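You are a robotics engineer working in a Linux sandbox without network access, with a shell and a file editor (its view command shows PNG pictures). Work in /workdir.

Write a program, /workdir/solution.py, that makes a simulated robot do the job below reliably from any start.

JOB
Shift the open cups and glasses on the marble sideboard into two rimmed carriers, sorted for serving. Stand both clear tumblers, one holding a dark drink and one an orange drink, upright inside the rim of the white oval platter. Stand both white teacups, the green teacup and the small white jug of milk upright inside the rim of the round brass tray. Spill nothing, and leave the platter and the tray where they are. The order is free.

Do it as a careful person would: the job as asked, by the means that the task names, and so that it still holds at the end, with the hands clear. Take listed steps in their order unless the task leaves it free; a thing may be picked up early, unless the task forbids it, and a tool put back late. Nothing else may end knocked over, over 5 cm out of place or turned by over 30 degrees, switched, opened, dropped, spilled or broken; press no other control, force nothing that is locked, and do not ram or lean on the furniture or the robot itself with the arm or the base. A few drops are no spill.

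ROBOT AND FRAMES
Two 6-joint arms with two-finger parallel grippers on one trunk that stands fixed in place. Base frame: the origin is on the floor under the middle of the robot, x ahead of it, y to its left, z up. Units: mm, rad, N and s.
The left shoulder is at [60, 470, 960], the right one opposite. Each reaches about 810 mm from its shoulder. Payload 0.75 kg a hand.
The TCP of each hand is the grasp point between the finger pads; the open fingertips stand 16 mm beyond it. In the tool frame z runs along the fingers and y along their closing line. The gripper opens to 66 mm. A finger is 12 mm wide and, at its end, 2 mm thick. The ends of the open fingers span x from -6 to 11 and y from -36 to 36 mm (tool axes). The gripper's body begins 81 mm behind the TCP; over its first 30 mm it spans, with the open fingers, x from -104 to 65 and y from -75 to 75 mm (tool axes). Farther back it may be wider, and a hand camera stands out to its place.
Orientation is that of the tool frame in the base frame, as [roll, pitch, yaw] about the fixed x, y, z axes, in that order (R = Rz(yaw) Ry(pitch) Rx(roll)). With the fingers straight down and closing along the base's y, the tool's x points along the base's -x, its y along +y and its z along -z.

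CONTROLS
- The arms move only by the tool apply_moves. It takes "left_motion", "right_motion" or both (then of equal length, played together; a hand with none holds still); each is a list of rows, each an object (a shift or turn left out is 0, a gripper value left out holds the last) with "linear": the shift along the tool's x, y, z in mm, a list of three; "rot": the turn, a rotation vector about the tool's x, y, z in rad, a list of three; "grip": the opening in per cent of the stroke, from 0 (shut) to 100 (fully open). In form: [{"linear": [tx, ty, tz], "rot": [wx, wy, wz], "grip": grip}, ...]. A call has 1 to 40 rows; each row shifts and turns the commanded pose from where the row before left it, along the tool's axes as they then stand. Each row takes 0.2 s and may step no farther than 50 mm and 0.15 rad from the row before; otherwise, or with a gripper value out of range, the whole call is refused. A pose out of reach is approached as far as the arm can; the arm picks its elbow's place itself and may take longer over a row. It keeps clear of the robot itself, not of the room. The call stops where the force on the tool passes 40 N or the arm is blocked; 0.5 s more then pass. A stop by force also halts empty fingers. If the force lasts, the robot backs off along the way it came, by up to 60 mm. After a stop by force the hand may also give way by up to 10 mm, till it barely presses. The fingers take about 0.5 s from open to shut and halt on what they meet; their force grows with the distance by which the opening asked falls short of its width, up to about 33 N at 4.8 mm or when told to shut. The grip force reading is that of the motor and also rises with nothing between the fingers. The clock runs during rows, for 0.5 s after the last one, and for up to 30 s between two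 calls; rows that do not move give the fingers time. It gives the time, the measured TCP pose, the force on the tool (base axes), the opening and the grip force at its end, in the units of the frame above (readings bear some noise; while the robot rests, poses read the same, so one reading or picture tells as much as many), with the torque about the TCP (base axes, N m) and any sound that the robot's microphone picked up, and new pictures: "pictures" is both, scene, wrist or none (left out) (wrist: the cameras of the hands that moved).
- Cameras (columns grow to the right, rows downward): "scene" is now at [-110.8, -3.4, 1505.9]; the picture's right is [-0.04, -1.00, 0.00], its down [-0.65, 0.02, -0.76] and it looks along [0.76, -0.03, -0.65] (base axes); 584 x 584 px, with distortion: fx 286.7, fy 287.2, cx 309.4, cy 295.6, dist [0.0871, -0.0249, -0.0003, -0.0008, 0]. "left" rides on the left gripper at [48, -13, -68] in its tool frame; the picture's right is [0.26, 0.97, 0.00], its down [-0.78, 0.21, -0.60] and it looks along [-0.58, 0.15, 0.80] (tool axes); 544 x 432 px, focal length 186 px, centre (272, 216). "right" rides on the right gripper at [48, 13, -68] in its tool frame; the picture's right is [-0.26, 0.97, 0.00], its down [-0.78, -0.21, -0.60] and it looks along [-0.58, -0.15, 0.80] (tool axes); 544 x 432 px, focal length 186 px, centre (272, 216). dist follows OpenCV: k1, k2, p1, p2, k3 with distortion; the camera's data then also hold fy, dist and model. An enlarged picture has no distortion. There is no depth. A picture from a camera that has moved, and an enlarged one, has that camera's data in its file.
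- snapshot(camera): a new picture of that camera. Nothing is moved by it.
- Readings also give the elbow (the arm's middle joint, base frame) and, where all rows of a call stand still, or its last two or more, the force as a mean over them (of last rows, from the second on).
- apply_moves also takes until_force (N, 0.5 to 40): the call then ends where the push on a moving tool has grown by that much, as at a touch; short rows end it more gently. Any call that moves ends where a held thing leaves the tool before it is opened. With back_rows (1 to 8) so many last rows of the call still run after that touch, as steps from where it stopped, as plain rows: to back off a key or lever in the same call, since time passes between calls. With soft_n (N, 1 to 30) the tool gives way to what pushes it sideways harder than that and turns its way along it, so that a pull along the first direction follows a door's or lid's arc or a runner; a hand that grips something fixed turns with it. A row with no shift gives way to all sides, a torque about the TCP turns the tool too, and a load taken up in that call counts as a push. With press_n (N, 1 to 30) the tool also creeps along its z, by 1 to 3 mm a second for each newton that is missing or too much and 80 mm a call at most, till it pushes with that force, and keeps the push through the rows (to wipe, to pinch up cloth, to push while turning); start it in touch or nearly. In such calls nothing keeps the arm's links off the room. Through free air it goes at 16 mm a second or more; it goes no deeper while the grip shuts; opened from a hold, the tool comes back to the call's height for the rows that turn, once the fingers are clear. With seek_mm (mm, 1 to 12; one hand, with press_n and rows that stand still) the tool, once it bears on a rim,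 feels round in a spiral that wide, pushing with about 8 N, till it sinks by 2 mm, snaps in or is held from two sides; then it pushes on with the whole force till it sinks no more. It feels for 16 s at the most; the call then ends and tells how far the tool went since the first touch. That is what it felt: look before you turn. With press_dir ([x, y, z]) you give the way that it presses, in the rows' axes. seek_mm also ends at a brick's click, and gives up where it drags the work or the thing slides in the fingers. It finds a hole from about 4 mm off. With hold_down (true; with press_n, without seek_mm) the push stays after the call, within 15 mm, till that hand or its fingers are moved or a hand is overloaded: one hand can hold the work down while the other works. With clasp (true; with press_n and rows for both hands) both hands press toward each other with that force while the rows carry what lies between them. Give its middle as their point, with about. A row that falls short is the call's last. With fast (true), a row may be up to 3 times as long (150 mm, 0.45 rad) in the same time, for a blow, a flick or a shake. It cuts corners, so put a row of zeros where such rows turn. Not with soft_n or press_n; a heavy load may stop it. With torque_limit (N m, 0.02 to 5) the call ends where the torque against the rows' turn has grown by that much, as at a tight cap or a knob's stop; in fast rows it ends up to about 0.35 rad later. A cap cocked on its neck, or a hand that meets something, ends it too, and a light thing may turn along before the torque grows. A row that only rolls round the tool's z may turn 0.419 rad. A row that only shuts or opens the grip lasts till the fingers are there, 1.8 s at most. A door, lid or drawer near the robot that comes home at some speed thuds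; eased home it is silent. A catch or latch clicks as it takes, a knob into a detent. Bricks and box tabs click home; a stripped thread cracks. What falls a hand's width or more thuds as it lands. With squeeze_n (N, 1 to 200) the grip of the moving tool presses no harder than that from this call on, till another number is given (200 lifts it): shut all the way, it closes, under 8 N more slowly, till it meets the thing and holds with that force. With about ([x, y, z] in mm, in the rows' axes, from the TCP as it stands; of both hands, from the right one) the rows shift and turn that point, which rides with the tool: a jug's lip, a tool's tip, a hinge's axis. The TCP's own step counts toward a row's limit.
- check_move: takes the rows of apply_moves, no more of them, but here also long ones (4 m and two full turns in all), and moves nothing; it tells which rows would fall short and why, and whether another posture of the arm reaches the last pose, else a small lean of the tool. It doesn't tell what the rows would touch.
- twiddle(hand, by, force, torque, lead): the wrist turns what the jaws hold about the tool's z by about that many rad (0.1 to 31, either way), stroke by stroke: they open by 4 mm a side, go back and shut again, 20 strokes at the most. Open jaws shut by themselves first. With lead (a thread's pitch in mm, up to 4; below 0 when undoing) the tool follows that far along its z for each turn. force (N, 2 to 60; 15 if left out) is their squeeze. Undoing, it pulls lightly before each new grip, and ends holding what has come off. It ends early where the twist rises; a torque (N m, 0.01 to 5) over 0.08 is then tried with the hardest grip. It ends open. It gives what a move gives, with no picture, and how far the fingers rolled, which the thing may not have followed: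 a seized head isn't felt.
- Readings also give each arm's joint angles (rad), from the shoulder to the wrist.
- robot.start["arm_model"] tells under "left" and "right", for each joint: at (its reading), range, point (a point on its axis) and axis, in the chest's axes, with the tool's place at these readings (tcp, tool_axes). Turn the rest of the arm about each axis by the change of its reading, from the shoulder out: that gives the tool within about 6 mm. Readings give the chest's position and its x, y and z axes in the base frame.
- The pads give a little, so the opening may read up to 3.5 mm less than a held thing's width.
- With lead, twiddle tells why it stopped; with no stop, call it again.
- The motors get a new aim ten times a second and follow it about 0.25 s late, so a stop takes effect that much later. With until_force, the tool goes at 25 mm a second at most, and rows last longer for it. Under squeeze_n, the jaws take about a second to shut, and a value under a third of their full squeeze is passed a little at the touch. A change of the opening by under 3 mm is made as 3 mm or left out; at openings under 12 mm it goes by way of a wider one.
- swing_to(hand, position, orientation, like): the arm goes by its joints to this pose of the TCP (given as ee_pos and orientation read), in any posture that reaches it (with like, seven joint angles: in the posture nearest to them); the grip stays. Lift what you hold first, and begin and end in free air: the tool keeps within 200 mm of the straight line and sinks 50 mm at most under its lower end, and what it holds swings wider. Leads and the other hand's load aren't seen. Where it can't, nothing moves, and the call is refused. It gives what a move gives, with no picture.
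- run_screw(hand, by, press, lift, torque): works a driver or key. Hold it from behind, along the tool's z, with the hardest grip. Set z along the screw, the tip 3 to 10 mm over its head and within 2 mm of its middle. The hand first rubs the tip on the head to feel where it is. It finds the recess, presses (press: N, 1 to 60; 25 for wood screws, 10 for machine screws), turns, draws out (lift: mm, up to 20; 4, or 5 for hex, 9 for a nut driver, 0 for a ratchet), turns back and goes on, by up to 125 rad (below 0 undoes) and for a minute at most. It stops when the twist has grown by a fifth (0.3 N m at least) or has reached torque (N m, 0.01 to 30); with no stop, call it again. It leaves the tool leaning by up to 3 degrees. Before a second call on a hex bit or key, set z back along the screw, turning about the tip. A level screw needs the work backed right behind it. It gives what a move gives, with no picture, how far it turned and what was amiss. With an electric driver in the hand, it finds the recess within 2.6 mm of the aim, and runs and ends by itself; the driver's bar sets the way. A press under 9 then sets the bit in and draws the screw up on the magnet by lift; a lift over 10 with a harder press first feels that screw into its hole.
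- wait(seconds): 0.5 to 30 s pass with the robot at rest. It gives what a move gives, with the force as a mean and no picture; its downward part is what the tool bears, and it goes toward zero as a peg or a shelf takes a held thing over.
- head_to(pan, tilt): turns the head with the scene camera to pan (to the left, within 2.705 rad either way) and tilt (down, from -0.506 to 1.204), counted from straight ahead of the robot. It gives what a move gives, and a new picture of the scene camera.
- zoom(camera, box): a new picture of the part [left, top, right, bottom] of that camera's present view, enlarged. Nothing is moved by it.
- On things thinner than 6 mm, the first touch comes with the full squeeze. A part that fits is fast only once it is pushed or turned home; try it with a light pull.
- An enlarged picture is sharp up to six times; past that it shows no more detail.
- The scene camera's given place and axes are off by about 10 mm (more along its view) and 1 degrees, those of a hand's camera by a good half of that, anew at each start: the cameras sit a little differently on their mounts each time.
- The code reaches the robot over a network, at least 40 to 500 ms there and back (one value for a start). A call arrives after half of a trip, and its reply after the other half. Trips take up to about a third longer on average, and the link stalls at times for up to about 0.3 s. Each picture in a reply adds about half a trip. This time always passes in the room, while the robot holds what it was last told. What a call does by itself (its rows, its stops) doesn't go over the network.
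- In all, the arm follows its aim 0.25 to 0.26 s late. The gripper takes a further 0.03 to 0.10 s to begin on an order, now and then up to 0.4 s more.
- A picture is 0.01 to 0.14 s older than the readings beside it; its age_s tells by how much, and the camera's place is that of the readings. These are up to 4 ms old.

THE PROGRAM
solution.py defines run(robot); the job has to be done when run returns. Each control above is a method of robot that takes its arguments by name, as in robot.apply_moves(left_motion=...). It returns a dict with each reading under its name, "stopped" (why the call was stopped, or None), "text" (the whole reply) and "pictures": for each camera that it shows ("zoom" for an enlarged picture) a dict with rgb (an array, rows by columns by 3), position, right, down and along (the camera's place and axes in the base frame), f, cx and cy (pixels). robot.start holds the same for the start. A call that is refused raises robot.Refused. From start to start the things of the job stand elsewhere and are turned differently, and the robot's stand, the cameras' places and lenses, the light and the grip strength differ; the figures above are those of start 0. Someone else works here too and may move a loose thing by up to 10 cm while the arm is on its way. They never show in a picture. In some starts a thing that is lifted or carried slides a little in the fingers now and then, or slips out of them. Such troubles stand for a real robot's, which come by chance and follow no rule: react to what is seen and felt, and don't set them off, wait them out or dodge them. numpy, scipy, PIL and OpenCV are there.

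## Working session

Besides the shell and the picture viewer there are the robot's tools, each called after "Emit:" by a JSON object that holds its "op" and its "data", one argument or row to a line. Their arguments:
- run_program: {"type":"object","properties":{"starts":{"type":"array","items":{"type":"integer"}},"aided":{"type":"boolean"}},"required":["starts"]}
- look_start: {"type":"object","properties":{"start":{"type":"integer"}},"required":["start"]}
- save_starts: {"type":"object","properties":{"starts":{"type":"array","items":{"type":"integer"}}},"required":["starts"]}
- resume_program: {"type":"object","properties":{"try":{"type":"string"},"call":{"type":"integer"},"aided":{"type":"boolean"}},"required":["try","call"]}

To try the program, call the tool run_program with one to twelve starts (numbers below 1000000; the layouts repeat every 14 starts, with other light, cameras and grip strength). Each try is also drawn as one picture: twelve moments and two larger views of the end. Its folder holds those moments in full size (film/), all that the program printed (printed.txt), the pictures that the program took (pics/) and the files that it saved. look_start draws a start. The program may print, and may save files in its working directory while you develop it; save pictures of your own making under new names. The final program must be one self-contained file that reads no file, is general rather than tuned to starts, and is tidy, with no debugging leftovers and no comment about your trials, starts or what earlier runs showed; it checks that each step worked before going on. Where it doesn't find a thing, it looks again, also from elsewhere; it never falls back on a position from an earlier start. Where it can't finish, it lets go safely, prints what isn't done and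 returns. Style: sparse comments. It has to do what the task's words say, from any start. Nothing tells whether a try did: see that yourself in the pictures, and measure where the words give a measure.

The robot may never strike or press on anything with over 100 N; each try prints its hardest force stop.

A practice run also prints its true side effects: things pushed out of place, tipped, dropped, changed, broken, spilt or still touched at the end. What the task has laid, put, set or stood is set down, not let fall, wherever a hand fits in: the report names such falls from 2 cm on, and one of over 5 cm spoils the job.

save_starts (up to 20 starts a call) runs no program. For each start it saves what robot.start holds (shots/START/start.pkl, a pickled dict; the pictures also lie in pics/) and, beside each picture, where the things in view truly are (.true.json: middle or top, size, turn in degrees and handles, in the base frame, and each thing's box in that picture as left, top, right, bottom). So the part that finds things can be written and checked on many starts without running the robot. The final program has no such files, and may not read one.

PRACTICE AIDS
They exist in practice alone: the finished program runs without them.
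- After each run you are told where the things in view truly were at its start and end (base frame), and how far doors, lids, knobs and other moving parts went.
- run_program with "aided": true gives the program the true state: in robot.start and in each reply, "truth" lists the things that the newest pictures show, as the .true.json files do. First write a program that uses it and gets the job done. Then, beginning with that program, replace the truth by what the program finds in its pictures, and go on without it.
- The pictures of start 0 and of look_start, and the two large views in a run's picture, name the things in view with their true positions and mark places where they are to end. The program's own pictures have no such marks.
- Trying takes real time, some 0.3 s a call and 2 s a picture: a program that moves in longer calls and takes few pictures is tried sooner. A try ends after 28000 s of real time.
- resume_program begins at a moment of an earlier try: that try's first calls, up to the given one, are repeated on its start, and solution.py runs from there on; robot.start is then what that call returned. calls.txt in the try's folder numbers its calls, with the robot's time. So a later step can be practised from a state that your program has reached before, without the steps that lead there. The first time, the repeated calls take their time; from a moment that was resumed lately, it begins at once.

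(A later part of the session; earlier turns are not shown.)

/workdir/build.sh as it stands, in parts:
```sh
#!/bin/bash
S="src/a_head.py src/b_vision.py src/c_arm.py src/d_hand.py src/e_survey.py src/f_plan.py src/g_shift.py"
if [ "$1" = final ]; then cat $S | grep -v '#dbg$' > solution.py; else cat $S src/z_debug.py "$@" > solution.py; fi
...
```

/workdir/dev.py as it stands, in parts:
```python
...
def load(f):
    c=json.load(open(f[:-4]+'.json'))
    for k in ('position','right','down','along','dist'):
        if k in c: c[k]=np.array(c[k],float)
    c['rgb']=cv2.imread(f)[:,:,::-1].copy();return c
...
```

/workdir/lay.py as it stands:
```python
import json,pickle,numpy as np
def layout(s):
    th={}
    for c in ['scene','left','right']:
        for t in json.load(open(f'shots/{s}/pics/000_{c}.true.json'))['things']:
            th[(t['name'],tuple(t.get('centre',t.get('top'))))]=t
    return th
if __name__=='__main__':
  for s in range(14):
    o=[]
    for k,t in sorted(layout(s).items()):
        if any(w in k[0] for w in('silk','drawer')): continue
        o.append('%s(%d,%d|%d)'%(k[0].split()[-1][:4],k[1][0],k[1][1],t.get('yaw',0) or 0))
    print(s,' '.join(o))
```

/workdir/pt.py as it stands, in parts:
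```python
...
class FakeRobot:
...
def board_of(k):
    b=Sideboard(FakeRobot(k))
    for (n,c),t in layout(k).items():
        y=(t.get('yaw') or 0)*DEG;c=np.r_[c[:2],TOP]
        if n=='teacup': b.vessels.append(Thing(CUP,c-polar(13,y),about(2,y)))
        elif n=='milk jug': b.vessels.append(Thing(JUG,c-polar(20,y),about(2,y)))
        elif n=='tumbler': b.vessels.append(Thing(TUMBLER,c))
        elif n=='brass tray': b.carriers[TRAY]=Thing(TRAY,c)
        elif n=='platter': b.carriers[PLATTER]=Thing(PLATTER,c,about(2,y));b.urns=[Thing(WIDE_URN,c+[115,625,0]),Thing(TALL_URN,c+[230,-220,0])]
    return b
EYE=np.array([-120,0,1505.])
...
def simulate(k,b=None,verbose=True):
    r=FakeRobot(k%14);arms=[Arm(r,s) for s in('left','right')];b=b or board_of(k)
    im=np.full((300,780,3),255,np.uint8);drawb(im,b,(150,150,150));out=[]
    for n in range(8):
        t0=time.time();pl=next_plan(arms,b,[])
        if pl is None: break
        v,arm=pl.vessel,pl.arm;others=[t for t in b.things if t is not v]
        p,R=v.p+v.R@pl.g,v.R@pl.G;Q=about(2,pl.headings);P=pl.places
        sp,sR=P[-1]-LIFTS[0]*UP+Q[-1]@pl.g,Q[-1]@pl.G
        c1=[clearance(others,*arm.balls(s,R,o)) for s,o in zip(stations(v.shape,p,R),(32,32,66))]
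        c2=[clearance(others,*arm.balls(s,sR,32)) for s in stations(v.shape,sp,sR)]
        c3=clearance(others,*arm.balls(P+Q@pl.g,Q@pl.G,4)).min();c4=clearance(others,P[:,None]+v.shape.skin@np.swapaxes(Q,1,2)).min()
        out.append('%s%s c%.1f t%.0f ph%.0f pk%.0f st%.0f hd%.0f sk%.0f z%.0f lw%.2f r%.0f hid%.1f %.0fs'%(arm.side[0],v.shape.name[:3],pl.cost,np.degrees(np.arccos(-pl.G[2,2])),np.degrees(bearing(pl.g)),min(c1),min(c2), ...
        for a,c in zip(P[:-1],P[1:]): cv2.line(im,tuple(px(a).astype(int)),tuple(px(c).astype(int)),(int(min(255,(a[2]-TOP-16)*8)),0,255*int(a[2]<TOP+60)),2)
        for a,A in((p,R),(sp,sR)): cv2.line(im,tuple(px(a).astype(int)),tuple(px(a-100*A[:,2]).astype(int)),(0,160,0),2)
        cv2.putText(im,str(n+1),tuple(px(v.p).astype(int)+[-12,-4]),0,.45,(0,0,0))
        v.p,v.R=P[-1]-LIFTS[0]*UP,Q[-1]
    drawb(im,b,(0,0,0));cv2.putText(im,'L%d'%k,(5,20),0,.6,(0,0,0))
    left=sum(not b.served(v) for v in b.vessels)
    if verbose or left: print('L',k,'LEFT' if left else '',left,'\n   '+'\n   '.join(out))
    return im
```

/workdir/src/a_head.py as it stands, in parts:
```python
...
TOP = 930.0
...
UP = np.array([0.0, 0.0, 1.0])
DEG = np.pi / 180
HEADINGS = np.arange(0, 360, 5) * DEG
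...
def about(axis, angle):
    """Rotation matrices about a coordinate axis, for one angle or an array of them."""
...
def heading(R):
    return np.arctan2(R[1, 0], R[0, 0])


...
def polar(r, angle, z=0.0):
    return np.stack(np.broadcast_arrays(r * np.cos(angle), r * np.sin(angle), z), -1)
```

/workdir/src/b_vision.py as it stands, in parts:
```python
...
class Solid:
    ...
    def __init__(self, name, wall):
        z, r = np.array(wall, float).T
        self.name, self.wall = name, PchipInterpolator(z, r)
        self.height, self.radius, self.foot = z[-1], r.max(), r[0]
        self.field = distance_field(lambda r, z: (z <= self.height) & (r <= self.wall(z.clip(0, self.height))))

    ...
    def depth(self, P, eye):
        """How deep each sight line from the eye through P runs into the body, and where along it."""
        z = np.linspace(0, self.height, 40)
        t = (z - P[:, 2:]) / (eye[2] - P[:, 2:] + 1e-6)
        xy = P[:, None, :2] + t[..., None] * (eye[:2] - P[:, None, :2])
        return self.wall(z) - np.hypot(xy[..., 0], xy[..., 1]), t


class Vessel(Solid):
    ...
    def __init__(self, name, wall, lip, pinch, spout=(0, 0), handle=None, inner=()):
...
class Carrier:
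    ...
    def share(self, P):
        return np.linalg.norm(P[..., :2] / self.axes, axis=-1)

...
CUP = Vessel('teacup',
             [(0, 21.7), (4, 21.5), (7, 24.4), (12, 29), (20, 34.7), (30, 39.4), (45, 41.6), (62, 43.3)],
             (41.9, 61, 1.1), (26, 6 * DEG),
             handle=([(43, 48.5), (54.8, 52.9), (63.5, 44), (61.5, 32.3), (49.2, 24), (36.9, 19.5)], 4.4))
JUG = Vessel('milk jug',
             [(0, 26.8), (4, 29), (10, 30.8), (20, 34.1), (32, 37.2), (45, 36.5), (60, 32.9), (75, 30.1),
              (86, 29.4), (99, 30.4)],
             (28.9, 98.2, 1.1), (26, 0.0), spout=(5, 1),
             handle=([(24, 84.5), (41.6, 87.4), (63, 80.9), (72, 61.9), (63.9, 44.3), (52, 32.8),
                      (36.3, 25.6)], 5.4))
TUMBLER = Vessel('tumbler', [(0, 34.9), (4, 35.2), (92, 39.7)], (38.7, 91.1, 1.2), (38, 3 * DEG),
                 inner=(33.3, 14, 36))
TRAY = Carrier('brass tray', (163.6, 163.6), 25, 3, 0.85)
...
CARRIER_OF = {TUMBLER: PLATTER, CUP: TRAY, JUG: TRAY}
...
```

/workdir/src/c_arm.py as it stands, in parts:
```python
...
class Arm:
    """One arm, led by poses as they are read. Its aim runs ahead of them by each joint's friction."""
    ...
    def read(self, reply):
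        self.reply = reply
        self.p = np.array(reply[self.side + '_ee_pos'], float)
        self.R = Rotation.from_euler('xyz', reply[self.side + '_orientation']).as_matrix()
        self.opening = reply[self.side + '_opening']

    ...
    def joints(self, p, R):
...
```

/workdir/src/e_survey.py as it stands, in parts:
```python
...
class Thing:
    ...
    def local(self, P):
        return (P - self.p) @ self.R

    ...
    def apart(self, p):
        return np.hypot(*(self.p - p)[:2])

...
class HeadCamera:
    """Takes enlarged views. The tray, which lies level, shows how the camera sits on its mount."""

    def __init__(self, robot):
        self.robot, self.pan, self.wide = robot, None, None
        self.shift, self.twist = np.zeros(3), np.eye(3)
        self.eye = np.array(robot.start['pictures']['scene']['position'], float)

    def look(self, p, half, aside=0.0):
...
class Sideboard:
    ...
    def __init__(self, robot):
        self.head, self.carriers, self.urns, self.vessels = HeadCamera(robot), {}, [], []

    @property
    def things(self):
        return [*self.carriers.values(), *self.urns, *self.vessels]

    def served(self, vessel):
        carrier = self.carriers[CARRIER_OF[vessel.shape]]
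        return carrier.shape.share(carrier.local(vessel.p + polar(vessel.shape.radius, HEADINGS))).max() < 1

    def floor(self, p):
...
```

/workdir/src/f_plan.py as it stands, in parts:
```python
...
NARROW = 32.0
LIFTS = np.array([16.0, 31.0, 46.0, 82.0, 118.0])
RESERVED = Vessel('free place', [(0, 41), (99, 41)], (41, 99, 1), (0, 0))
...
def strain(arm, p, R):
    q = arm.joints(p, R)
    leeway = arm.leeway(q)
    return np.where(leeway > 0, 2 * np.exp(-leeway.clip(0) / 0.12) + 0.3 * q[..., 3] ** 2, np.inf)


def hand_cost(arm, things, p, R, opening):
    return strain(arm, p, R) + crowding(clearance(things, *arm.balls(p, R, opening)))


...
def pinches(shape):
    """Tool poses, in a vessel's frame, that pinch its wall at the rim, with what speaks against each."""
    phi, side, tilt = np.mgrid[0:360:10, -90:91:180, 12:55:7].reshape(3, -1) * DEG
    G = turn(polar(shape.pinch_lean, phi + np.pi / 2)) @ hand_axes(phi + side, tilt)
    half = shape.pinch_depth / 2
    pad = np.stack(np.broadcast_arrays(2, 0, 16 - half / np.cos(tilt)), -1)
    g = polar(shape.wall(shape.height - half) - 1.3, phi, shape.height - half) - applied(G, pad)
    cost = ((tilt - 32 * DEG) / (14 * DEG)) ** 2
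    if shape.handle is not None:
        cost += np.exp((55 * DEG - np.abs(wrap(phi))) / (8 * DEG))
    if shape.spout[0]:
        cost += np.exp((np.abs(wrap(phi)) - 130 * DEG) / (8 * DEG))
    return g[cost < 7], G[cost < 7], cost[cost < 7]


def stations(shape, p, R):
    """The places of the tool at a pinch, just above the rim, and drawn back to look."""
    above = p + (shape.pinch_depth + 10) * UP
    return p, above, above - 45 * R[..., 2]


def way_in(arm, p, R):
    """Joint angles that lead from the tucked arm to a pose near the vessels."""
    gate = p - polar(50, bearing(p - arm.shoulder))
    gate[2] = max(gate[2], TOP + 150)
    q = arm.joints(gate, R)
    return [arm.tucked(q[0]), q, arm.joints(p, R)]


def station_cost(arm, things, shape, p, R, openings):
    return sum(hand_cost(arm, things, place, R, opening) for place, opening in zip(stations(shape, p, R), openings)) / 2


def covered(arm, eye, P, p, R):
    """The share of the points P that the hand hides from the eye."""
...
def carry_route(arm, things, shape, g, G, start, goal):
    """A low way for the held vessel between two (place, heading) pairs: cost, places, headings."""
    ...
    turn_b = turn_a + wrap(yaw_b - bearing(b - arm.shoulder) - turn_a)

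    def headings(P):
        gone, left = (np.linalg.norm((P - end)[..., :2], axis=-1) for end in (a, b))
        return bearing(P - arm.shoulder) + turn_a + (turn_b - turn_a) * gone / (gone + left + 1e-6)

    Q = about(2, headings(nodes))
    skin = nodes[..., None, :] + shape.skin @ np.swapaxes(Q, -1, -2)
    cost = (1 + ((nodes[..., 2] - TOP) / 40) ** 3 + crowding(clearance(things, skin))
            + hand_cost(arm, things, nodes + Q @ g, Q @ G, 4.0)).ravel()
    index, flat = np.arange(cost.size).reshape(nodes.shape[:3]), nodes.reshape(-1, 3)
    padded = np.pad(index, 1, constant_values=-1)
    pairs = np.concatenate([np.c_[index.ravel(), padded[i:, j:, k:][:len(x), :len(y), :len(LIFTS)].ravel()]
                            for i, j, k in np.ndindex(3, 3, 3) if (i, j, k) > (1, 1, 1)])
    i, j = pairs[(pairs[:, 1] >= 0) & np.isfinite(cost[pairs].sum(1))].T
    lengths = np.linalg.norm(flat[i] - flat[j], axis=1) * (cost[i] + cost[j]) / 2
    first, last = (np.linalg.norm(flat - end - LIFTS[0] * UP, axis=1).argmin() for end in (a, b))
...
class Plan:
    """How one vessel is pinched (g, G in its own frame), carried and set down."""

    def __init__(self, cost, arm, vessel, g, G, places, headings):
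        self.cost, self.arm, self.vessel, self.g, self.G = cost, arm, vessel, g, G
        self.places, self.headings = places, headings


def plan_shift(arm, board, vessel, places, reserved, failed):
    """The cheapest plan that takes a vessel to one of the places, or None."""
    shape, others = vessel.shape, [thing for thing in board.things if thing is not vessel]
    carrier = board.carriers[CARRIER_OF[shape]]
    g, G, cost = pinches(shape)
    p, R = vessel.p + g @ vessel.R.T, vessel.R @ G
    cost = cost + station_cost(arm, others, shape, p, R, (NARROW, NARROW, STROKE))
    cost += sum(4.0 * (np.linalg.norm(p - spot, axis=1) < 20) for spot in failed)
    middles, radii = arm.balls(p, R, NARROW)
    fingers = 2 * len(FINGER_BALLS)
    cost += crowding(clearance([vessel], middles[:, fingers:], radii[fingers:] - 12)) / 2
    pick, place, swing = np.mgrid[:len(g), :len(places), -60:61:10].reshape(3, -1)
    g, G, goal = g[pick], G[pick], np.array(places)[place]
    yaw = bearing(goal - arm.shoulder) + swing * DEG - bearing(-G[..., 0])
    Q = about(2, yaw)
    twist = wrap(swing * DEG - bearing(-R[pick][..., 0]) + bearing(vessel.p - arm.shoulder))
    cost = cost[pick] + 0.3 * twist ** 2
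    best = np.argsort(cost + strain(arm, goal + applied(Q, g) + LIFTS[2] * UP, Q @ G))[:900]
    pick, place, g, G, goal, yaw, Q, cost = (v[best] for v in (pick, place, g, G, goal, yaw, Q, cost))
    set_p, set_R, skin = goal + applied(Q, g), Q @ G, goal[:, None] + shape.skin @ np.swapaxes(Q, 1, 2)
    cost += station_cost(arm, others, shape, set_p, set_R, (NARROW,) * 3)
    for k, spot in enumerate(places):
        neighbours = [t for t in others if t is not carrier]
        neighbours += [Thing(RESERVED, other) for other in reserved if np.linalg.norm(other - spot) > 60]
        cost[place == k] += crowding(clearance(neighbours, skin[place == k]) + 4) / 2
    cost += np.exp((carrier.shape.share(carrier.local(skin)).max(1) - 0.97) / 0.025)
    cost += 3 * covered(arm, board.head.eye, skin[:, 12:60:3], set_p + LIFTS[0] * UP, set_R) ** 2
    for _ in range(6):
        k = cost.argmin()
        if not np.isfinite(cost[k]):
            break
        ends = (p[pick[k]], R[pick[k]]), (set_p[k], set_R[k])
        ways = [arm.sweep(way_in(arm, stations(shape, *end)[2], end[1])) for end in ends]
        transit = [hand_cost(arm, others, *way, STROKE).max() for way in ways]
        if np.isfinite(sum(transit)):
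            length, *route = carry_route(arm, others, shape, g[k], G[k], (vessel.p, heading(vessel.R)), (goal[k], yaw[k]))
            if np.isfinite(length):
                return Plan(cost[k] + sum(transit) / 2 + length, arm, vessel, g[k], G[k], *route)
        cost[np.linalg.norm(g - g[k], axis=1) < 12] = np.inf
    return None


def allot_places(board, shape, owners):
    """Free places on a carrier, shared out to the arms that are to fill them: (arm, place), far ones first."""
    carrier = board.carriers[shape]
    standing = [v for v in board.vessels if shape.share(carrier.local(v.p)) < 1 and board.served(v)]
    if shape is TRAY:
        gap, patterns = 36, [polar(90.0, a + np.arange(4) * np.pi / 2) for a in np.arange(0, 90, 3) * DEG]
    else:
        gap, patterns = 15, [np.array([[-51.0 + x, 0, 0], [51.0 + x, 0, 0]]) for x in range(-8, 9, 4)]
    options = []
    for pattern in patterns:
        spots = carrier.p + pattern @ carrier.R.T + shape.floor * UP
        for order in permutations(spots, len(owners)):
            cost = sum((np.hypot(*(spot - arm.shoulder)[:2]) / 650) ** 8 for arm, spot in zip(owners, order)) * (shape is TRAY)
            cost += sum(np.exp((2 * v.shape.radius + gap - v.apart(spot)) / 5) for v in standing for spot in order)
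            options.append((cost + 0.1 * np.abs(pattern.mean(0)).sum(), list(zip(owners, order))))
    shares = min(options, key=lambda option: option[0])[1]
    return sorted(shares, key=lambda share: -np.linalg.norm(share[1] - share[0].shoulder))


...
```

```bash
cd /workdir && cp -r src src_v1 && python3 - <<'E'
import re
def sub(f, a, b, n=1):
    s = open('src/'+f).read(); assert s.count(a) >= 1, (f, a); open('src/'+f, 'w').write(s.replace(a, b) if n == 0 else s.replace(a, b, n))

sub('b_vision.py', '(38.7, 91.1, 1.2), (38, 3 * DEG)', '(38.7, 91.1, 1.2), (33, 3 * DEG)')
sub('b_vision.py', '(28.9, 98.2, 1.1), (26, 0.0)', '(28.9, 98.2, 1.1), (25, 2 * DEG)')

# planning
sub('f_plan.py', 'LIFTS = np.array([16.0, 31.0, 46.0, 82.0, 118.0])', 'LIFTS = np.array([15.0, 27.0, 39.0, 82.0, 118.0])')
sub('f_plan.py', '''    q = arm.joints(p, R)
    leeway = arm.leeway(q)
    return np.where(leeway > 0, 2 * np.exp(-leeway.clip(0) / 0.12) + 0.3 * q[..., 3] ** 2, np.inf)
''', '''    """The cost of a posture. A stretched arm is dear, as it reads its own friction as a large force."""
    q = arm.joints(p + arm.offset, R)
    leeway = arm.leeway(q)
    cost = 2 * np.exp(-leeway.clip(0) / 0.12) + 5 * np.exp((0.6 - q[..., 2]) / 0.2) + 0.3 * q[..., 3] ** 2
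    return np.where(leeway > 0, cost, np.inf)
''')
sub('f_plan.py', '''    """Tool poses, in a vessel's frame, that pinch its wall at the rim, with what speaks against each."""''',
 '''    """Tool poses, in a vessel's frame, that pinch its wall at the rim, with their depths and costs.

    A slanting finger that spans much of the curved wall twists the vessel, so it goes less deep.
    """''')
sub('f_plan.py', '''    half = shape.pinch_depth / 2
''', '''    depth = np.clip(0.38 * shape.lip_r / np.tan(tilt), 18, shape.pinch_depth)
    half = depth / 2
''')
sub('f_plan.py', 'cost = ((tilt - 32 * DEG) / (14 * DEG)) ** 2', 'cost = ((tilt - 28 * DEG) / (15 * DEG)) ** 2')
sub('f_plan.py', 'return g[cost < 7], G[cost < 7], cost[cost < 7]', 'return [values[cost < 7] for values in (g, G, depth, cost)]')
sub('f_plan.py', '''def stations(shape, p, R):
    """The places of the tool at a pinch, just above the rim, and drawn back to look."""
    above = p + (shape.pinch_depth + 10) * UP
''', '''def stations(depth, p, R):
    """The places of the tool at a pinch, just above the rim, and drawn back to look."""
    above = p + np.multiply.outer(depth + 10, UP)
''')
sub('f_plan.py', '''def station_cost(arm, things, shape, p, R, openings):
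    return sum(hand_cost(arm, things, place, R, opening) for place, opening in zip(stations(shape, p, R), openings)) / 2
''', '''def station_cost(arm, things, depth, p, R, openings):
    places = stations(depth, p, R)
    return sum(hand_cost(arm, things, place, R, opening) for place, opening in zip(places, openings)) / 2
''')
sub('f_plan.py', "cost = (1 + ((nodes[..., 2] - TOP) / 40) ** 3 +", "cost = (1 + ((nodes[..., 2] - TOP) / 28) ** 3 +")
sub('f_plan.py', '''    def __init__(self, cost, arm, vessel, g, G, places, headings):
        self.cost, self.arm, self.vessel, self.g, self.G = cost, arm, vessel, g, G
''', '''    def __init__(self, cost, arm, vessel, g, G, depth, places, headings):
        self.cost, self.arm, self.vessel, self.g, self.G, self.depth = cost, arm, vessel, g, G, depth
''')
sub('f_plan.py', 'g, G, cost = pinches(shape)', 'g, G, depth, cost = pinches(shape)')
sub('f_plan.py', 'station_cost(arm, others, shape, p, R, (NARROW', 'station_cost(arm, others, depth, p, R, (NARROW')
sub('f_plan.py', 'station_cost(arm, others, shape, set_p, set_R', 'station_cost(arm, others, depth[pick], set_p, set_R')
sub('f_plan.py', 'way_in(arm, stations(shape, *end)[2], end[1])', 'way_in(arm, stations(depth[pick[k]], *end)[2], end[1])')
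sub('f_plan.py', '''            length, *route = carry_route(arm, others, shape, g[k], G[k], (vessel.p, heading(vessel.R)), (goal[k], yaw[k]))
            if np.isfinite(length):
                return Plan(cost[k] + sum(transit) / 2 + length, arm, vessel, g[k], G[k], *route)
''', '''            start = vessel.p, heading(vessel.R)
            length, *route = carry_route(arm, others, shape, g[k], G[k], start, (goal[k], yaw[k]))
            if np.isfinite(length):
                return Plan(cost[k] + sum(transit) / 2 + length, arm, vessel, g[k], G[k], depth[pick[k]], *route)
''')
s = open('src/f_plan.py').read()
s = s[:s.index('def allot_places')] + '''def allot_places(carrier, standing, owners):
    """Free places on a carrier, shared out to the arms that are to fill them: (arm, place), far ones first."""
    if carrier.shape is TRAY:
        gap, patterns = 36, [polar(90.0, a + np.arange(4) * np.pi / 2) for a in np.arange(0, 90, 3) * DEG]
    else:
        gap, patterns = 15, [np.array([[-51.0 + x, 0, 0], [51.0 + x, 0, 0]]) for x in range(-8, 9, 4)]
    options = []
    for pattern in patterns:
        spots = carrier.p + pattern @ carrier.R.T + carrier.shape.floor * UP
        for order in permutations(spots, len(owners)):
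            cost = 0.1 * np.abs(pattern.mean(0)).sum()
            cost += sum(np.exp((2 * v.shape.radius + gap - v.apart(spot)) / 5) for v in standing for spot in order)
            if carrier.shape is TRAY:
                cost += sum((np.hypot(*(spot - arm.shoulder)[:2]) / 650) ** 8 for arm, spot in zip(owners, order))
            options.append((cost, list(zip(owners, order))))
    shares = min(options, key=lambda option: option[0])[1]
    return sorted(shares, key=lambda share: -np.linalg.norm(share[1] - share[0].shoulder))


def next_plan(arms, board, failed):
    """The easiest shift that is left. Tall vessels wait, as they would stand in the way of the cups."""
    nearest = {v: min(arms, key=lambda arm: v.apart(arm.shoulder)) for v in board.vessels}
    plans = []
    for shape, carrier in board.carriers.items():
        standing = [v for v in board.vessels + board.unseen if CARRIER_OF[v.shape] is shape and board.served(v)]
        while True:
            due = [v for v in board.vessels if CARRIER_OF[v.shape] is shape and v not in standing]
            shares = allot_places(carrier, standing, [nearest[v] for v in due])
            reserved = [spot for _, spot in shares]
            in_the_way = [v for v in standing if any(v.apart(spot) < 2 * v.shape.radius + 8 for spot in reserved)]
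            if not in_the_way:
                break
            standing.remove(in_the_way[0])
        for vessel in due:
            own = [spot for arm, spot in shares if arm is nearest[vessel]]
            plan = (plan_shift(nearest[vessel], board, vessel, own[:1], reserved, failed)
                    or plan_shift(nearest[vessel], board, vessel, reserved, reserved, failed))
            if plan:
                plan.cost += {CUP: 0, TUMBLER: 25 * (len(due) == 1), JUG: 60}[vessel.shape] + vessel.p[0] / 100
                plans.append(plan)
    return min(plans, key=lambda plan: plan.cost, default=None)
'''
open('src/f_plan.py', 'w').write(s)

sub('e_survey.py', '''        self.head, self.carriers, self.urns, self.vessels = HeadCamera(robot), {}, [], []
''', '''        self.head, self.cameras = HeadCamera(robot), cameras
        self.carriers, self.urns, self.vessels, self.unseen = {}, [], [], []
''')
sub('e_survey.py', '''    def __init__(self, robot):
        self.head, self.cameras''', '''    def __init__(self, robot, cameras):
        self.head, self.cameras''')
sub('e_survey.py', '*self.urns, *self.vessels]', '*self.urns, *self.vessels, *self.unseen]')
sub('e_survey.py', '''        return carrier.shape.share(carrier.local(vessel.p + polar(vessel.shape.radius, HEADINGS))).max() < 1
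''', '''        body, foot = (carrier.shape.share(carrier.local(vessel.p + polar(r, HEADINGS))).max()
                      for r in (vessel.shape.radius, vessel.shape.foot))
        return body < 1 and foot < carrier.shape.flat + 0.1
''')
E
sed -i 's/b=Sideboard(FakeRobot(k))/b=Sideboard(FakeRobot(k),{})/; s/stations(v.shape,/stations(pl.depth,/g' pt.py
python3 - <<'E'
s=open('/workdir/pt.py').read()
a=s.index("        out.append(");b=s.index("\n",a)
s=s[:a]+"        out.append('%s%s c%.0f t%.0f pk%.0f st%.0f sk%.0f z%.0f hi%.0f el%.0f h%.1f'%(arm.side[0],v.shape.name[:3],pl.cost,np.degrees(np.arccos(-pl.G[2,2])),min(c1),min(c2),c4,P[:,2].max()-TOP,(np.linalg.norm(np.diff(P[:,:2],axis=0),axis=1)*(P[1:,2]+P[:-1,2]>2*TOP+60)).sum(),np.degrees(arm.joints(P+Q@pl.g,Q@pl.G)[:,2].min()),covered(arm,EYE,P[-1]+v.shape.skin[12:60:3]@Q[-1].T,sp+16*UP,sR)))"+s[b:]
s=s.replace("'\\n   '+'\\n   '.join(out)","' | '.join(out)")
open('/workdir/pt.py','w').write(s)
E
cat > /tmp/t.py <<'E'
exec(open('pt.py').read())
ims=[simulate(k) for k in KS]
pickle.dump(ims,open('/tmp/ims%d.pkl'%KS[0],'wb'))
E
(echo "KS=range(0,7)"; cat /tmp/t.py) | python3 - > /tmp/o1.txt 2>&1 &
(echo "KS=range(7,14)"; cat /tmp/t.py) | python3 - > /tmp/o2.txt 2>&1; wait; cat /tmp/o1.txt /tmp/o2.txt
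```

```text
L 0  0 rtum c16 t33 pk42 st61 sk12 z39 hi150 el59 h0.1 | ltea c19 t47 pk78 st40 sk9 z39 hi79 el53 h0.6 | rtea c21 t40 pk78 st27 sk10 z39 hi215 el47 h0.1 | ltea c21 t47 pk10 st22 sk12 z39 hi70 el86 h0.4 | rtum c42 t33 pk38 st41 sk9 z39 hi127 el77 h0.1 | lmil c76 t33 pk28 st32 sk8 z39 hi87 el69 h0.1
L 1  0 ltea c15 t33 pk45 st34 sk13 z39 hi79 el58 h0.1 | rtum c15 t33 pk63 st60 sk10 z39 hi136 el65 h0.1 | ltea c19 t47 pk13 st25 sk12 z39 hi70 el78 h0.4 | rtea c21 t40 pk78 st32 sk10 z39 hi224 el51 h0.1 | rtum c40 t26 pk42 st41 sk9 z39 hi127 el81 h0.1 | lmil c74 t33 pk31 st64 sk8 z39 hi78 el89 h0.2
L 2  0 ltea c16 t40 pk78 st39 sk11 z39 hi73 el60 h0.1 | rtum c19 t40 pk60 st65 sk12 z39 hi131 el49 h0.1 | ltea c20 t47 pk12 st29 sk11 z39 hi70 el80 h0.4 | rtum c42 t33 pk36 st58 sk11 z39 hi126 el68 h0.3 | lmil c74 t26 pk57 st46 sk8 z39 hi78 el86 h0.1 | rtea c78 t54 pk78 st19 sk13 z82 hi350 el41 h0.4
L 3  0 rtum c17 t40 pk78 st65 sk8 z39 hi119 el59 h0.1 | ltea c17 t40 pk78 st39 sk11 z39 hi79 el51 h0.2 | ltea c20 t47 pk12 st26 sk12 z39 hi70 el74 h0.4 | rtea c23 t47 pk78 st28 sk9 z39 hi224 el48 h0.2 | rtum c42 t33 pk40 st40 sk10 z39 hi126 el77 h0.1 | lmil c75 t33 pk31 st38 sk7 z39 hi89 el85 h0.1
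L 4  0 ltea c16 t40 pk78 st39 sk11 z39 hi76 el60 h0.1 | rtum c19 t40 pk27 st71 sk12 z39 hi138 el49 h0.5 | ltea c20 t47 pk13 st29 sk12 z39 hi70 el73 h0.4 | rtea c29 t54 pk78 st19 sk9 z39 hi244 el40 h0.5 | rtum c42 t33 pk38 st38 sk12 z39 hi127 el68 h0.1 | lmil c75 t33 pk26 st30 sk12 z39 hi84 el82 h0.0
L 5  0 rtum c16 t33 pk54 st58 sk12 z39 hi138 el59 h0.1 | ltea c19 t47 pk78 st40 sk14 z39 hi99 el53 h0.6 | ltea c21 t47 pk10 st22 sk12 z39 hi70 el86 h0.4 | rtea c22 t40 pk73 st24 sk9 z39 hi210 el48 h0.1 | rtum c41 t33 pk63 st41 sk11 z39 hi127 el84 h0.1 | lmil c74 t33 pk78 st32 sk9 z39 hi101 el74 h0.1
L 6  0 rtum c16 t33 pk78 st61 sk11 z39 hi139 el59 h0.1 | ltea c18 t47 pk78 st40 sk10 z39 hi79 el53 h0.2 | rtea c21 t40 pk78 st24 sk10 z39 hi207 el48 h0.1 | ltea c21 t47 pk10 st23 sk12 z39 hi70 el89 h0.5 | rtum c41 t33 pk60 st41 sk11 z39 hi126 el83 h0.1 | lmil c76 t33 pk28 st63 sk6 z39 hi87 el71 h0.2
L 7  0 ltea c13 t27 pk70 st33 sk13 z39 hi79 el69 h0.4 | rtum c14 t33 pk59 st57 sk11 z39 hi125 el68 h0.1 | ltea c18 t47 pk13 st26 sk14 z39 hi85 el96 h0.4 | rtea c22 t47 pk78 st25 sk8 z39 hi226 el50 h0.4 | rtum c42 t33 pk17 st56 sk9 z39 hi113 el87 h0.3 | lmil c74 t26 pk21 st67 sk7 z39 hi78 el98 h0.2
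L 8  0 ltea c16 t40 pk77 st39 sk12 z39 hi73 el59 h0.4 | rtum c18 t40 pk74 st65 sk11 z39 hi139 el49 h0.1 | ltea c20 t47 pk13 st29 sk12 z39 hi70 el73 h0.4 | rtea c28 t54 pk42 st19 sk8 z39 hi207 el40 h0.4 | rtum c41 t33 pk64 st38 sk8 z39 hi112 el68 h0.1 | lmil c75 t33 pk45 st47 sk8 z39 hi78 el75 h0.1
L 9  0 rtum c15 t33 pk78 st48 sk12 z39 hi142 el65 h0.1 | ltea c15 t33 pk60 st34 sk11 z39 hi76 el58 h0.1 | ltea c19 t47 pk13 st25 sk12 z39 hi70 el78 h0.4 | rtea c21 t40 pk68 st31 sk10 z39 hi228 el52 h0.2 | rtum c41 t33 pk44 st58 sk11 z39 hi126 el86 h0.2 | lmil c74 t26 pk34 st39 sk6 z39 hi87 el88 h0.1
L 10  0 rtum c16 t40 pk78 st65 sk10 z39 hi139 el59 h0.1 | ltea c18 t40 pk78 st39 sk13 z39 hi76 el49 h0.4 | ltea c20 t47 pk12 st26 sk12 z39 hi70 el74 h0.4 | rtea c23 t47 pk78 st28 sk11 z39 hi241 el48 h0.4 | rtum c43 t33 pk25 st40 sk10 z39 hi127 el70 h0.1 | lmil c77 t33 pk19 st65 sk8 z39 hi78 el67 h0.2
L 11  0 rtum c17 t40 pk78 st65 sk11 z39 hi134 el59 h0.1 | ltea c18 t40 pk33 st39 sk14 z39 hi90 el51 h0.1 | ltea c20 t47 pk12 st26 sk12 z39 hi70 el74 h0.4 | rtea c23 t47 pk53 st28 sk11 z39 hi227 el48 h0.3 | rtum c42 t33 pk33 st43 sk11 z39 hi127 el77 h0.1 | lmil c75 t33 pk20 st31 sk7 z39 hi78 el82 h0.0
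L 12  0 rtum c14 t33 pk55 st60 sk9 z39 hi127 el84 h0.1 | ltea c15 t33 pk18 st34 sk13 z39 hi79 el65 h0.2 | rtea c18 t33 pk78 st25 sk12 z39 hi246 el63 h0.2 | ltea c19 t47 pk12 st26 sk11 z39 hi70 el88 h0.4 | rtum c40 t26 pk47 st38 sk11 z39 hi126 el96 h0.1 | lmil c74 t33 pk30 st23 sk12 z39 hi95 el85 h0.4
L 13  0 rtum c15 t33 pk72 st60 sk12 z39 hi139 el65 h0.1 | ltea c15 t33 pk33 st34 sk10 z39 hi70 el57 h0.4 | rtea c19 t40 pk78 st32 sk11 z39 hi232 el51 h0.1 | ltea c19 t47 pk12 st25 sk12 z39 hi70 el86 h0.4 | rtum c41 t26 pk57 st38 sk12 z39 hi126 el81 h0.1 | lmil c73 t26 pk37 st46 sk6 z39 hi100 el88 h0.1
```

```bash
cd /workdir && sed -i 's|5 \* np.exp((0.6 - q\[..., 2\]) / 0.2)|2 * np.exp((0.64 - q[..., 2]) / 0.12)|; s/polar(90.0, a + np.arange(4)/polar(95.0, a + np.arange(4)/' src/f_plan.py && 
(echo "KS=range(0,7)"; cat /tmp/t.py) | python3 - > /tmp/o1.txt 2>&1 &
sleep 1; cd /workdir; (echo "KS=range(7,14)"; cat /tmp/t.py) | python3 - > /tmp/o2.txt 2>&1; wait; cat /tmp/o1.txt /tmp/o2.txt | sed -E 's/ st[0-9]+//g; s/ z39//g'; python3 - <<'E'
import pickle,numpy as np,cv2
ims=pickle.load(open('/tmp/ims0.pkl','rb'))
cv2.imwrite('/tmp/m.png',np.vstack([np.hstack([ims[0],ims[2]]),np.hstack([ims[4],ims[5]])]))
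E
```

```text
L 0  0 rtum c14 t33 pk42 sk12 hi150 el59 h0.1 | ltea c17 t40 pk78 sk14 hi90 el43 h0.6 | rtea c18 t40 pk78 sk10 hi215 el47 h0.1 | ltea c19 t47 pk12 sk11 hi70 el66 h0.4 | rtum c41 t26 pk36 sk9 hi127 el70 h0.1 | lmil c75 t26 pk55 sk8 hi101 el65 h0.2
L 1  0 ltea c14 t33 pk45 sk13 hi79 el57 h0.1 | rtum c14 t33 pk63 sk10 hi136 el65 h0.1 | rtea c19 t40 pk78 sk10 hi224 el52 h0.1 | ltea c19 t47 pk13 sk11 hi70 el78 h0.4 | rtum c40 t26 pk42 sk9 hi127 el81 h0.1 | lmil c74 t33 pk31 sk8 hi78 el87 h0.2
L 2  0 ltea c15 t33 pk78 sk11 hi73 el49 h0.2 | rtum c16 t40 pk60 sk12 hi131 el49 h0.1 | ltea c19 t47 pk13 sk12 hi70 el73 h0.4 | rtum c41 t33 pk36 sk11 hi126 el68 h0.3 | rtea c70 t54 pk78 sk10 z82 hi345 el43 h0.4 | lmil c74 t26 pk57 sk8 hi78 el86 h0.1
L 3  0 rtum c16 t33 pk78 sk8 hi119 el50 h0.1 | ltea c16 t40 pk78 sk11 hi79 el48 h0.4 | ltea c19 t47 pk12 sk12 hi70 el74 h0.4 | rtea c20 t47 pk78 sk10 hi226 el49 h0.2 | rtum c41 t26 pk37 sk10 hi126 el70 h0.1 | lmil c75 t26 pk32 sk7 hi87 el79 h0.1
L 4  0 ltea c14 t33 pk78 sk12 hi79 el49 h0.1 | rtum c16 t40 pk54 sk12 hi138 el49 h0.3 | ltea c19 t47 pk13 sk12 hi70 el73 h0.4 | rtea c23 t54 pk78 sk10 hi236 el43 h0.4 | rtum c41 t33 pk46 sk12 hi127 el68 h0.1 | lmil c75 t33 pk26 sk12 hi84 el79 h0.0
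L 5  0 rtum c15 t33 pk54 sk12 hi138 el59 h0.1 | ltea c17 t40 pk78 sk14 hi99 el43 h0.6 | ltea c19 t47 pk12 sk11 hi70 el66 h0.4 | rtea c20 t40 pk73 sk9 hi208 el50 h0.1 | rtum c40 t26 pk54 sk11 hi127 el78 h0.1 | lmil c74 t26 pk78 sk9 hi104 el67 h0.2
L 6  0 rtum c14 t33 pk78 sk11 hi139 el59 h0.1 | ltea c16 t40 pk78 sk10 hi79 el43 h0.1 | rtea c18 t40 pk78 sk11 hi211 el48 h0.1 | ltea c19 t47 pk10 sk11 hi70 el74 h0.3 | rtum c41 t26 pk50 sk11 hi126 el77 h0.1 | lmil c75 t33 pk28 sk14 hi114 el71 h0.2
L 7  0 ltea c13 t27 pk70 sk13 hi79 el67 h0.4 | rtum c13 t33 pk57 sk11 hi125 el67 h0.1 | ltea c18 t47 pk13 sk14 hi88 el96 h0.4 | rtea c19 t40 pk78 sk9 hi220 el42 h0.2 | rtum c42 t33 pk17 sk9 hi113 el87 h0.3 | lmil c74 t26 pk21 sk7 hi78 el99 h0.1
L 8  0 ltea c15 t33 pk70 sk12 hi73 el49 h0.4 | rtum c16 t40 pk74 sk11 hi139 el49 h0.1 | ltea c19 t47 pk13 sk12 hi70 el73 h0.4 | rtea c24 t54 pk42 sk8 hi235 el43 h0.4 | rtum c40 t26 pk54 sk8 hi112 el61 h0.2 | lmil c75 t26 pk33 sk8 hi78 el68 h0.1
L 9  0 ltea c14 t33 pk43 sk11 hi76 el55 h0.1 | rtum c14 t33 pk78 sk12 hi142 el63 h0.1 | ltea c19 t47 pk13 sk11 hi70 el78 h0.4 | rtea c19 t40 pk62 sk10 hi227 el53 h0.1 | rtum c41 t26 pk36 sk11 hi126 el81 h0.2 | lmil c73 t26 pk34 sk11 hi101 el88 h0.1
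L 10  0 rtum c15 t33 pk78 sk10 hi139 el50 h0.1 | ltea c16 t40 pk77 sk13 hi76 el48 h0.4 | ltea c19 t47 pk12 sk12 hi70 el74 h0.4 | rtea c20 t47 pk78 sk11 hi225 el49 h0.2 | rtum c42 t33 pk29 sk10 hi127 el68 h0.1 | lmil c76 t33 pk19 sk8 hi78 el67 h0.2
L 11  0 rtum c15 t33 pk78 sk11 hi134 el50 h0.1 | ltea c15 t40 pk78 sk11 hi79 el49 h0.1 | ltea c19 t47 pk12 sk12 hi70 el74 h0.4 | rtea c21 t47 pk53 sk12 hi227 el49 h0.3 | rtum c41 t26 pk41 sk9 hi127 el71 h0.1 | lmil c75 t33 pk20 sk7 hi87 el79 h0.0
L 12  0 rtum c14 t26 pk54 sk9 hi127 el77 h0.1 | ltea c15 t27 pk44 sk9 hi79 el57 h0.4 | rtea c17 t33 pk78 sk10 hi231 el61 h0.1 | ltea c18 t47 pk12 sk11 hi70 el88 h0.4 | rtum c39 t26 pk47 sk11 hi126 el96 h0.1 | lmil c74 t33 pk30 sk12 hi95 el87 h0.4
L 13  0 rtum c14 t33 pk68 sk12 hi139 el63 h0.1 | ltea c15 t33 pk33 sk12 hi79 el56 h0.4 | rtea c17 t40 pk78 sk11 hi232 el52 h0.1 | ltea c19 t47 pk13 sk11 hi70 el78 h0.4 | rtum c40 t26 pk57 sk12 hi126 el81 h0.1 | lmil c73 t26 pk37 sk6 hi99 el88 h0.1
```

View /tmp/m.png

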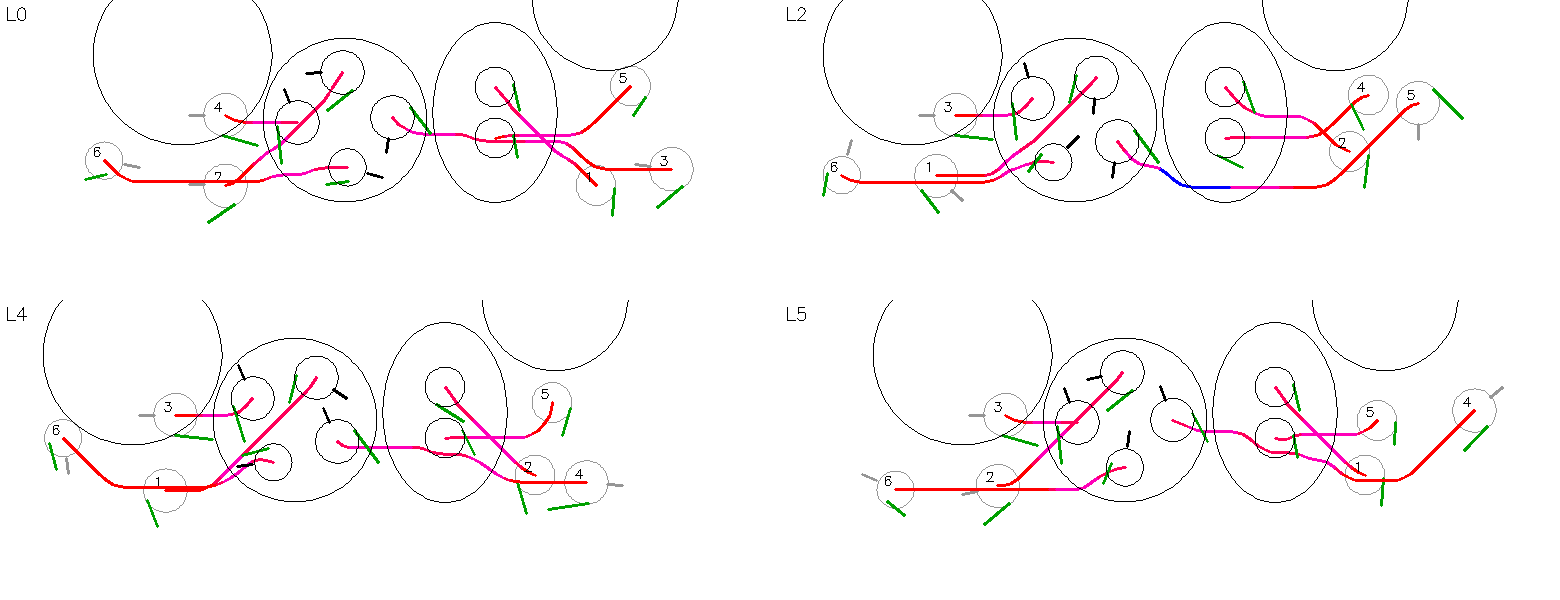

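```bash
cd /workdir && sed -i 's/LIFTS = np.array(\[15.0, 27.0, 39.0, 82.0, 118.0\])/LIFTS = np.array([15.0, 27.0, 39.0, 51.0, 82.0, 118.0])/' src/f_plan.py && cat > /tmp/t2.py <<'E'
exec(open('pt.py').read())
simulate(2)
b=board_of(2);r=FakeRobot(2);arms=[Arm(r,s) for s in('left','right')]
for off in ([0,0,0],[20,8,0],[15,20,0],[-20,-5,0]):
    b=board_of(2)
    arms[1].offset=np.array(off,float)
    out=[]
    for n in range(6):
        pl=next_plan(arms,b,[])
        if pl is None: out.append('NONE');break
        out.append('%s%s c%.0f t%.0f z%.0f'%(pl.arm.side[0],pl.vessel.shape.name[:3],pl.cost,np.degrees(np.arccos(-pl.G[2,2])),pl.places[:,2].max()-TOP))
        pl.vessel.p,pl.vessel.R=pl.places[-1]-LIFTS[0]*UP,about(2,pl.headings[-1])
    print(off,out)
E
python3 - < /tmp/t2.py
```

```text
L 2  0 ltea c15 t33 pk78 st34 sk11 z39 hi73 el49 h0.2 | rtum c16 t40 pk60 st65 sk12 z39 hi131 el49 h0.1 | ltea c19 t47 pk13 st23 sk12 z39 hi70 el73 h0.4 | rtea c32 t54 pk58 st17 sk10 z51 hi339 el43 h0.4 | rtum c41 t33 pk55 st38 sk11 z39 hi126 el68 h0.1 | lmil c74 t26 pk57 st46 sk8 z39 hi78 el86 h0.1
[0, 0, 0] ['ltea c15 t33 z39', 'rtum c16 t40 z39', 'ltea c19 t47 z39', 'rtea c32 t54 z51', 'rtum c41 t33 z39', 'lmil c74 t26 z39']
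[20, 8, 0] ['ltea c15 t33 z39', 'rtum c18 t47 z39', 'ltea c19 t47 z39', 'rtea c31 t54 z39', 'rtum c41 t33 z39', 'lmil c74 t26 z39']
[15, 20, 0] ['ltea c15 t33 z39', 'rtum c18 t47 z39', 'ltea c19 t47 z39', 'rtea c38 t54 z39', 'rtum c41 t33 z39', 'lmil c74 t26 z39']
[-20, -5, 0] ['ltea c15 t33 z39', 'rtum c16 t33 z39', 'ltea c19 t47 z39', 'rtea c23 t47 z39', 'rtum c41 t26 z39', 'lmil c74 t26 z39']
```

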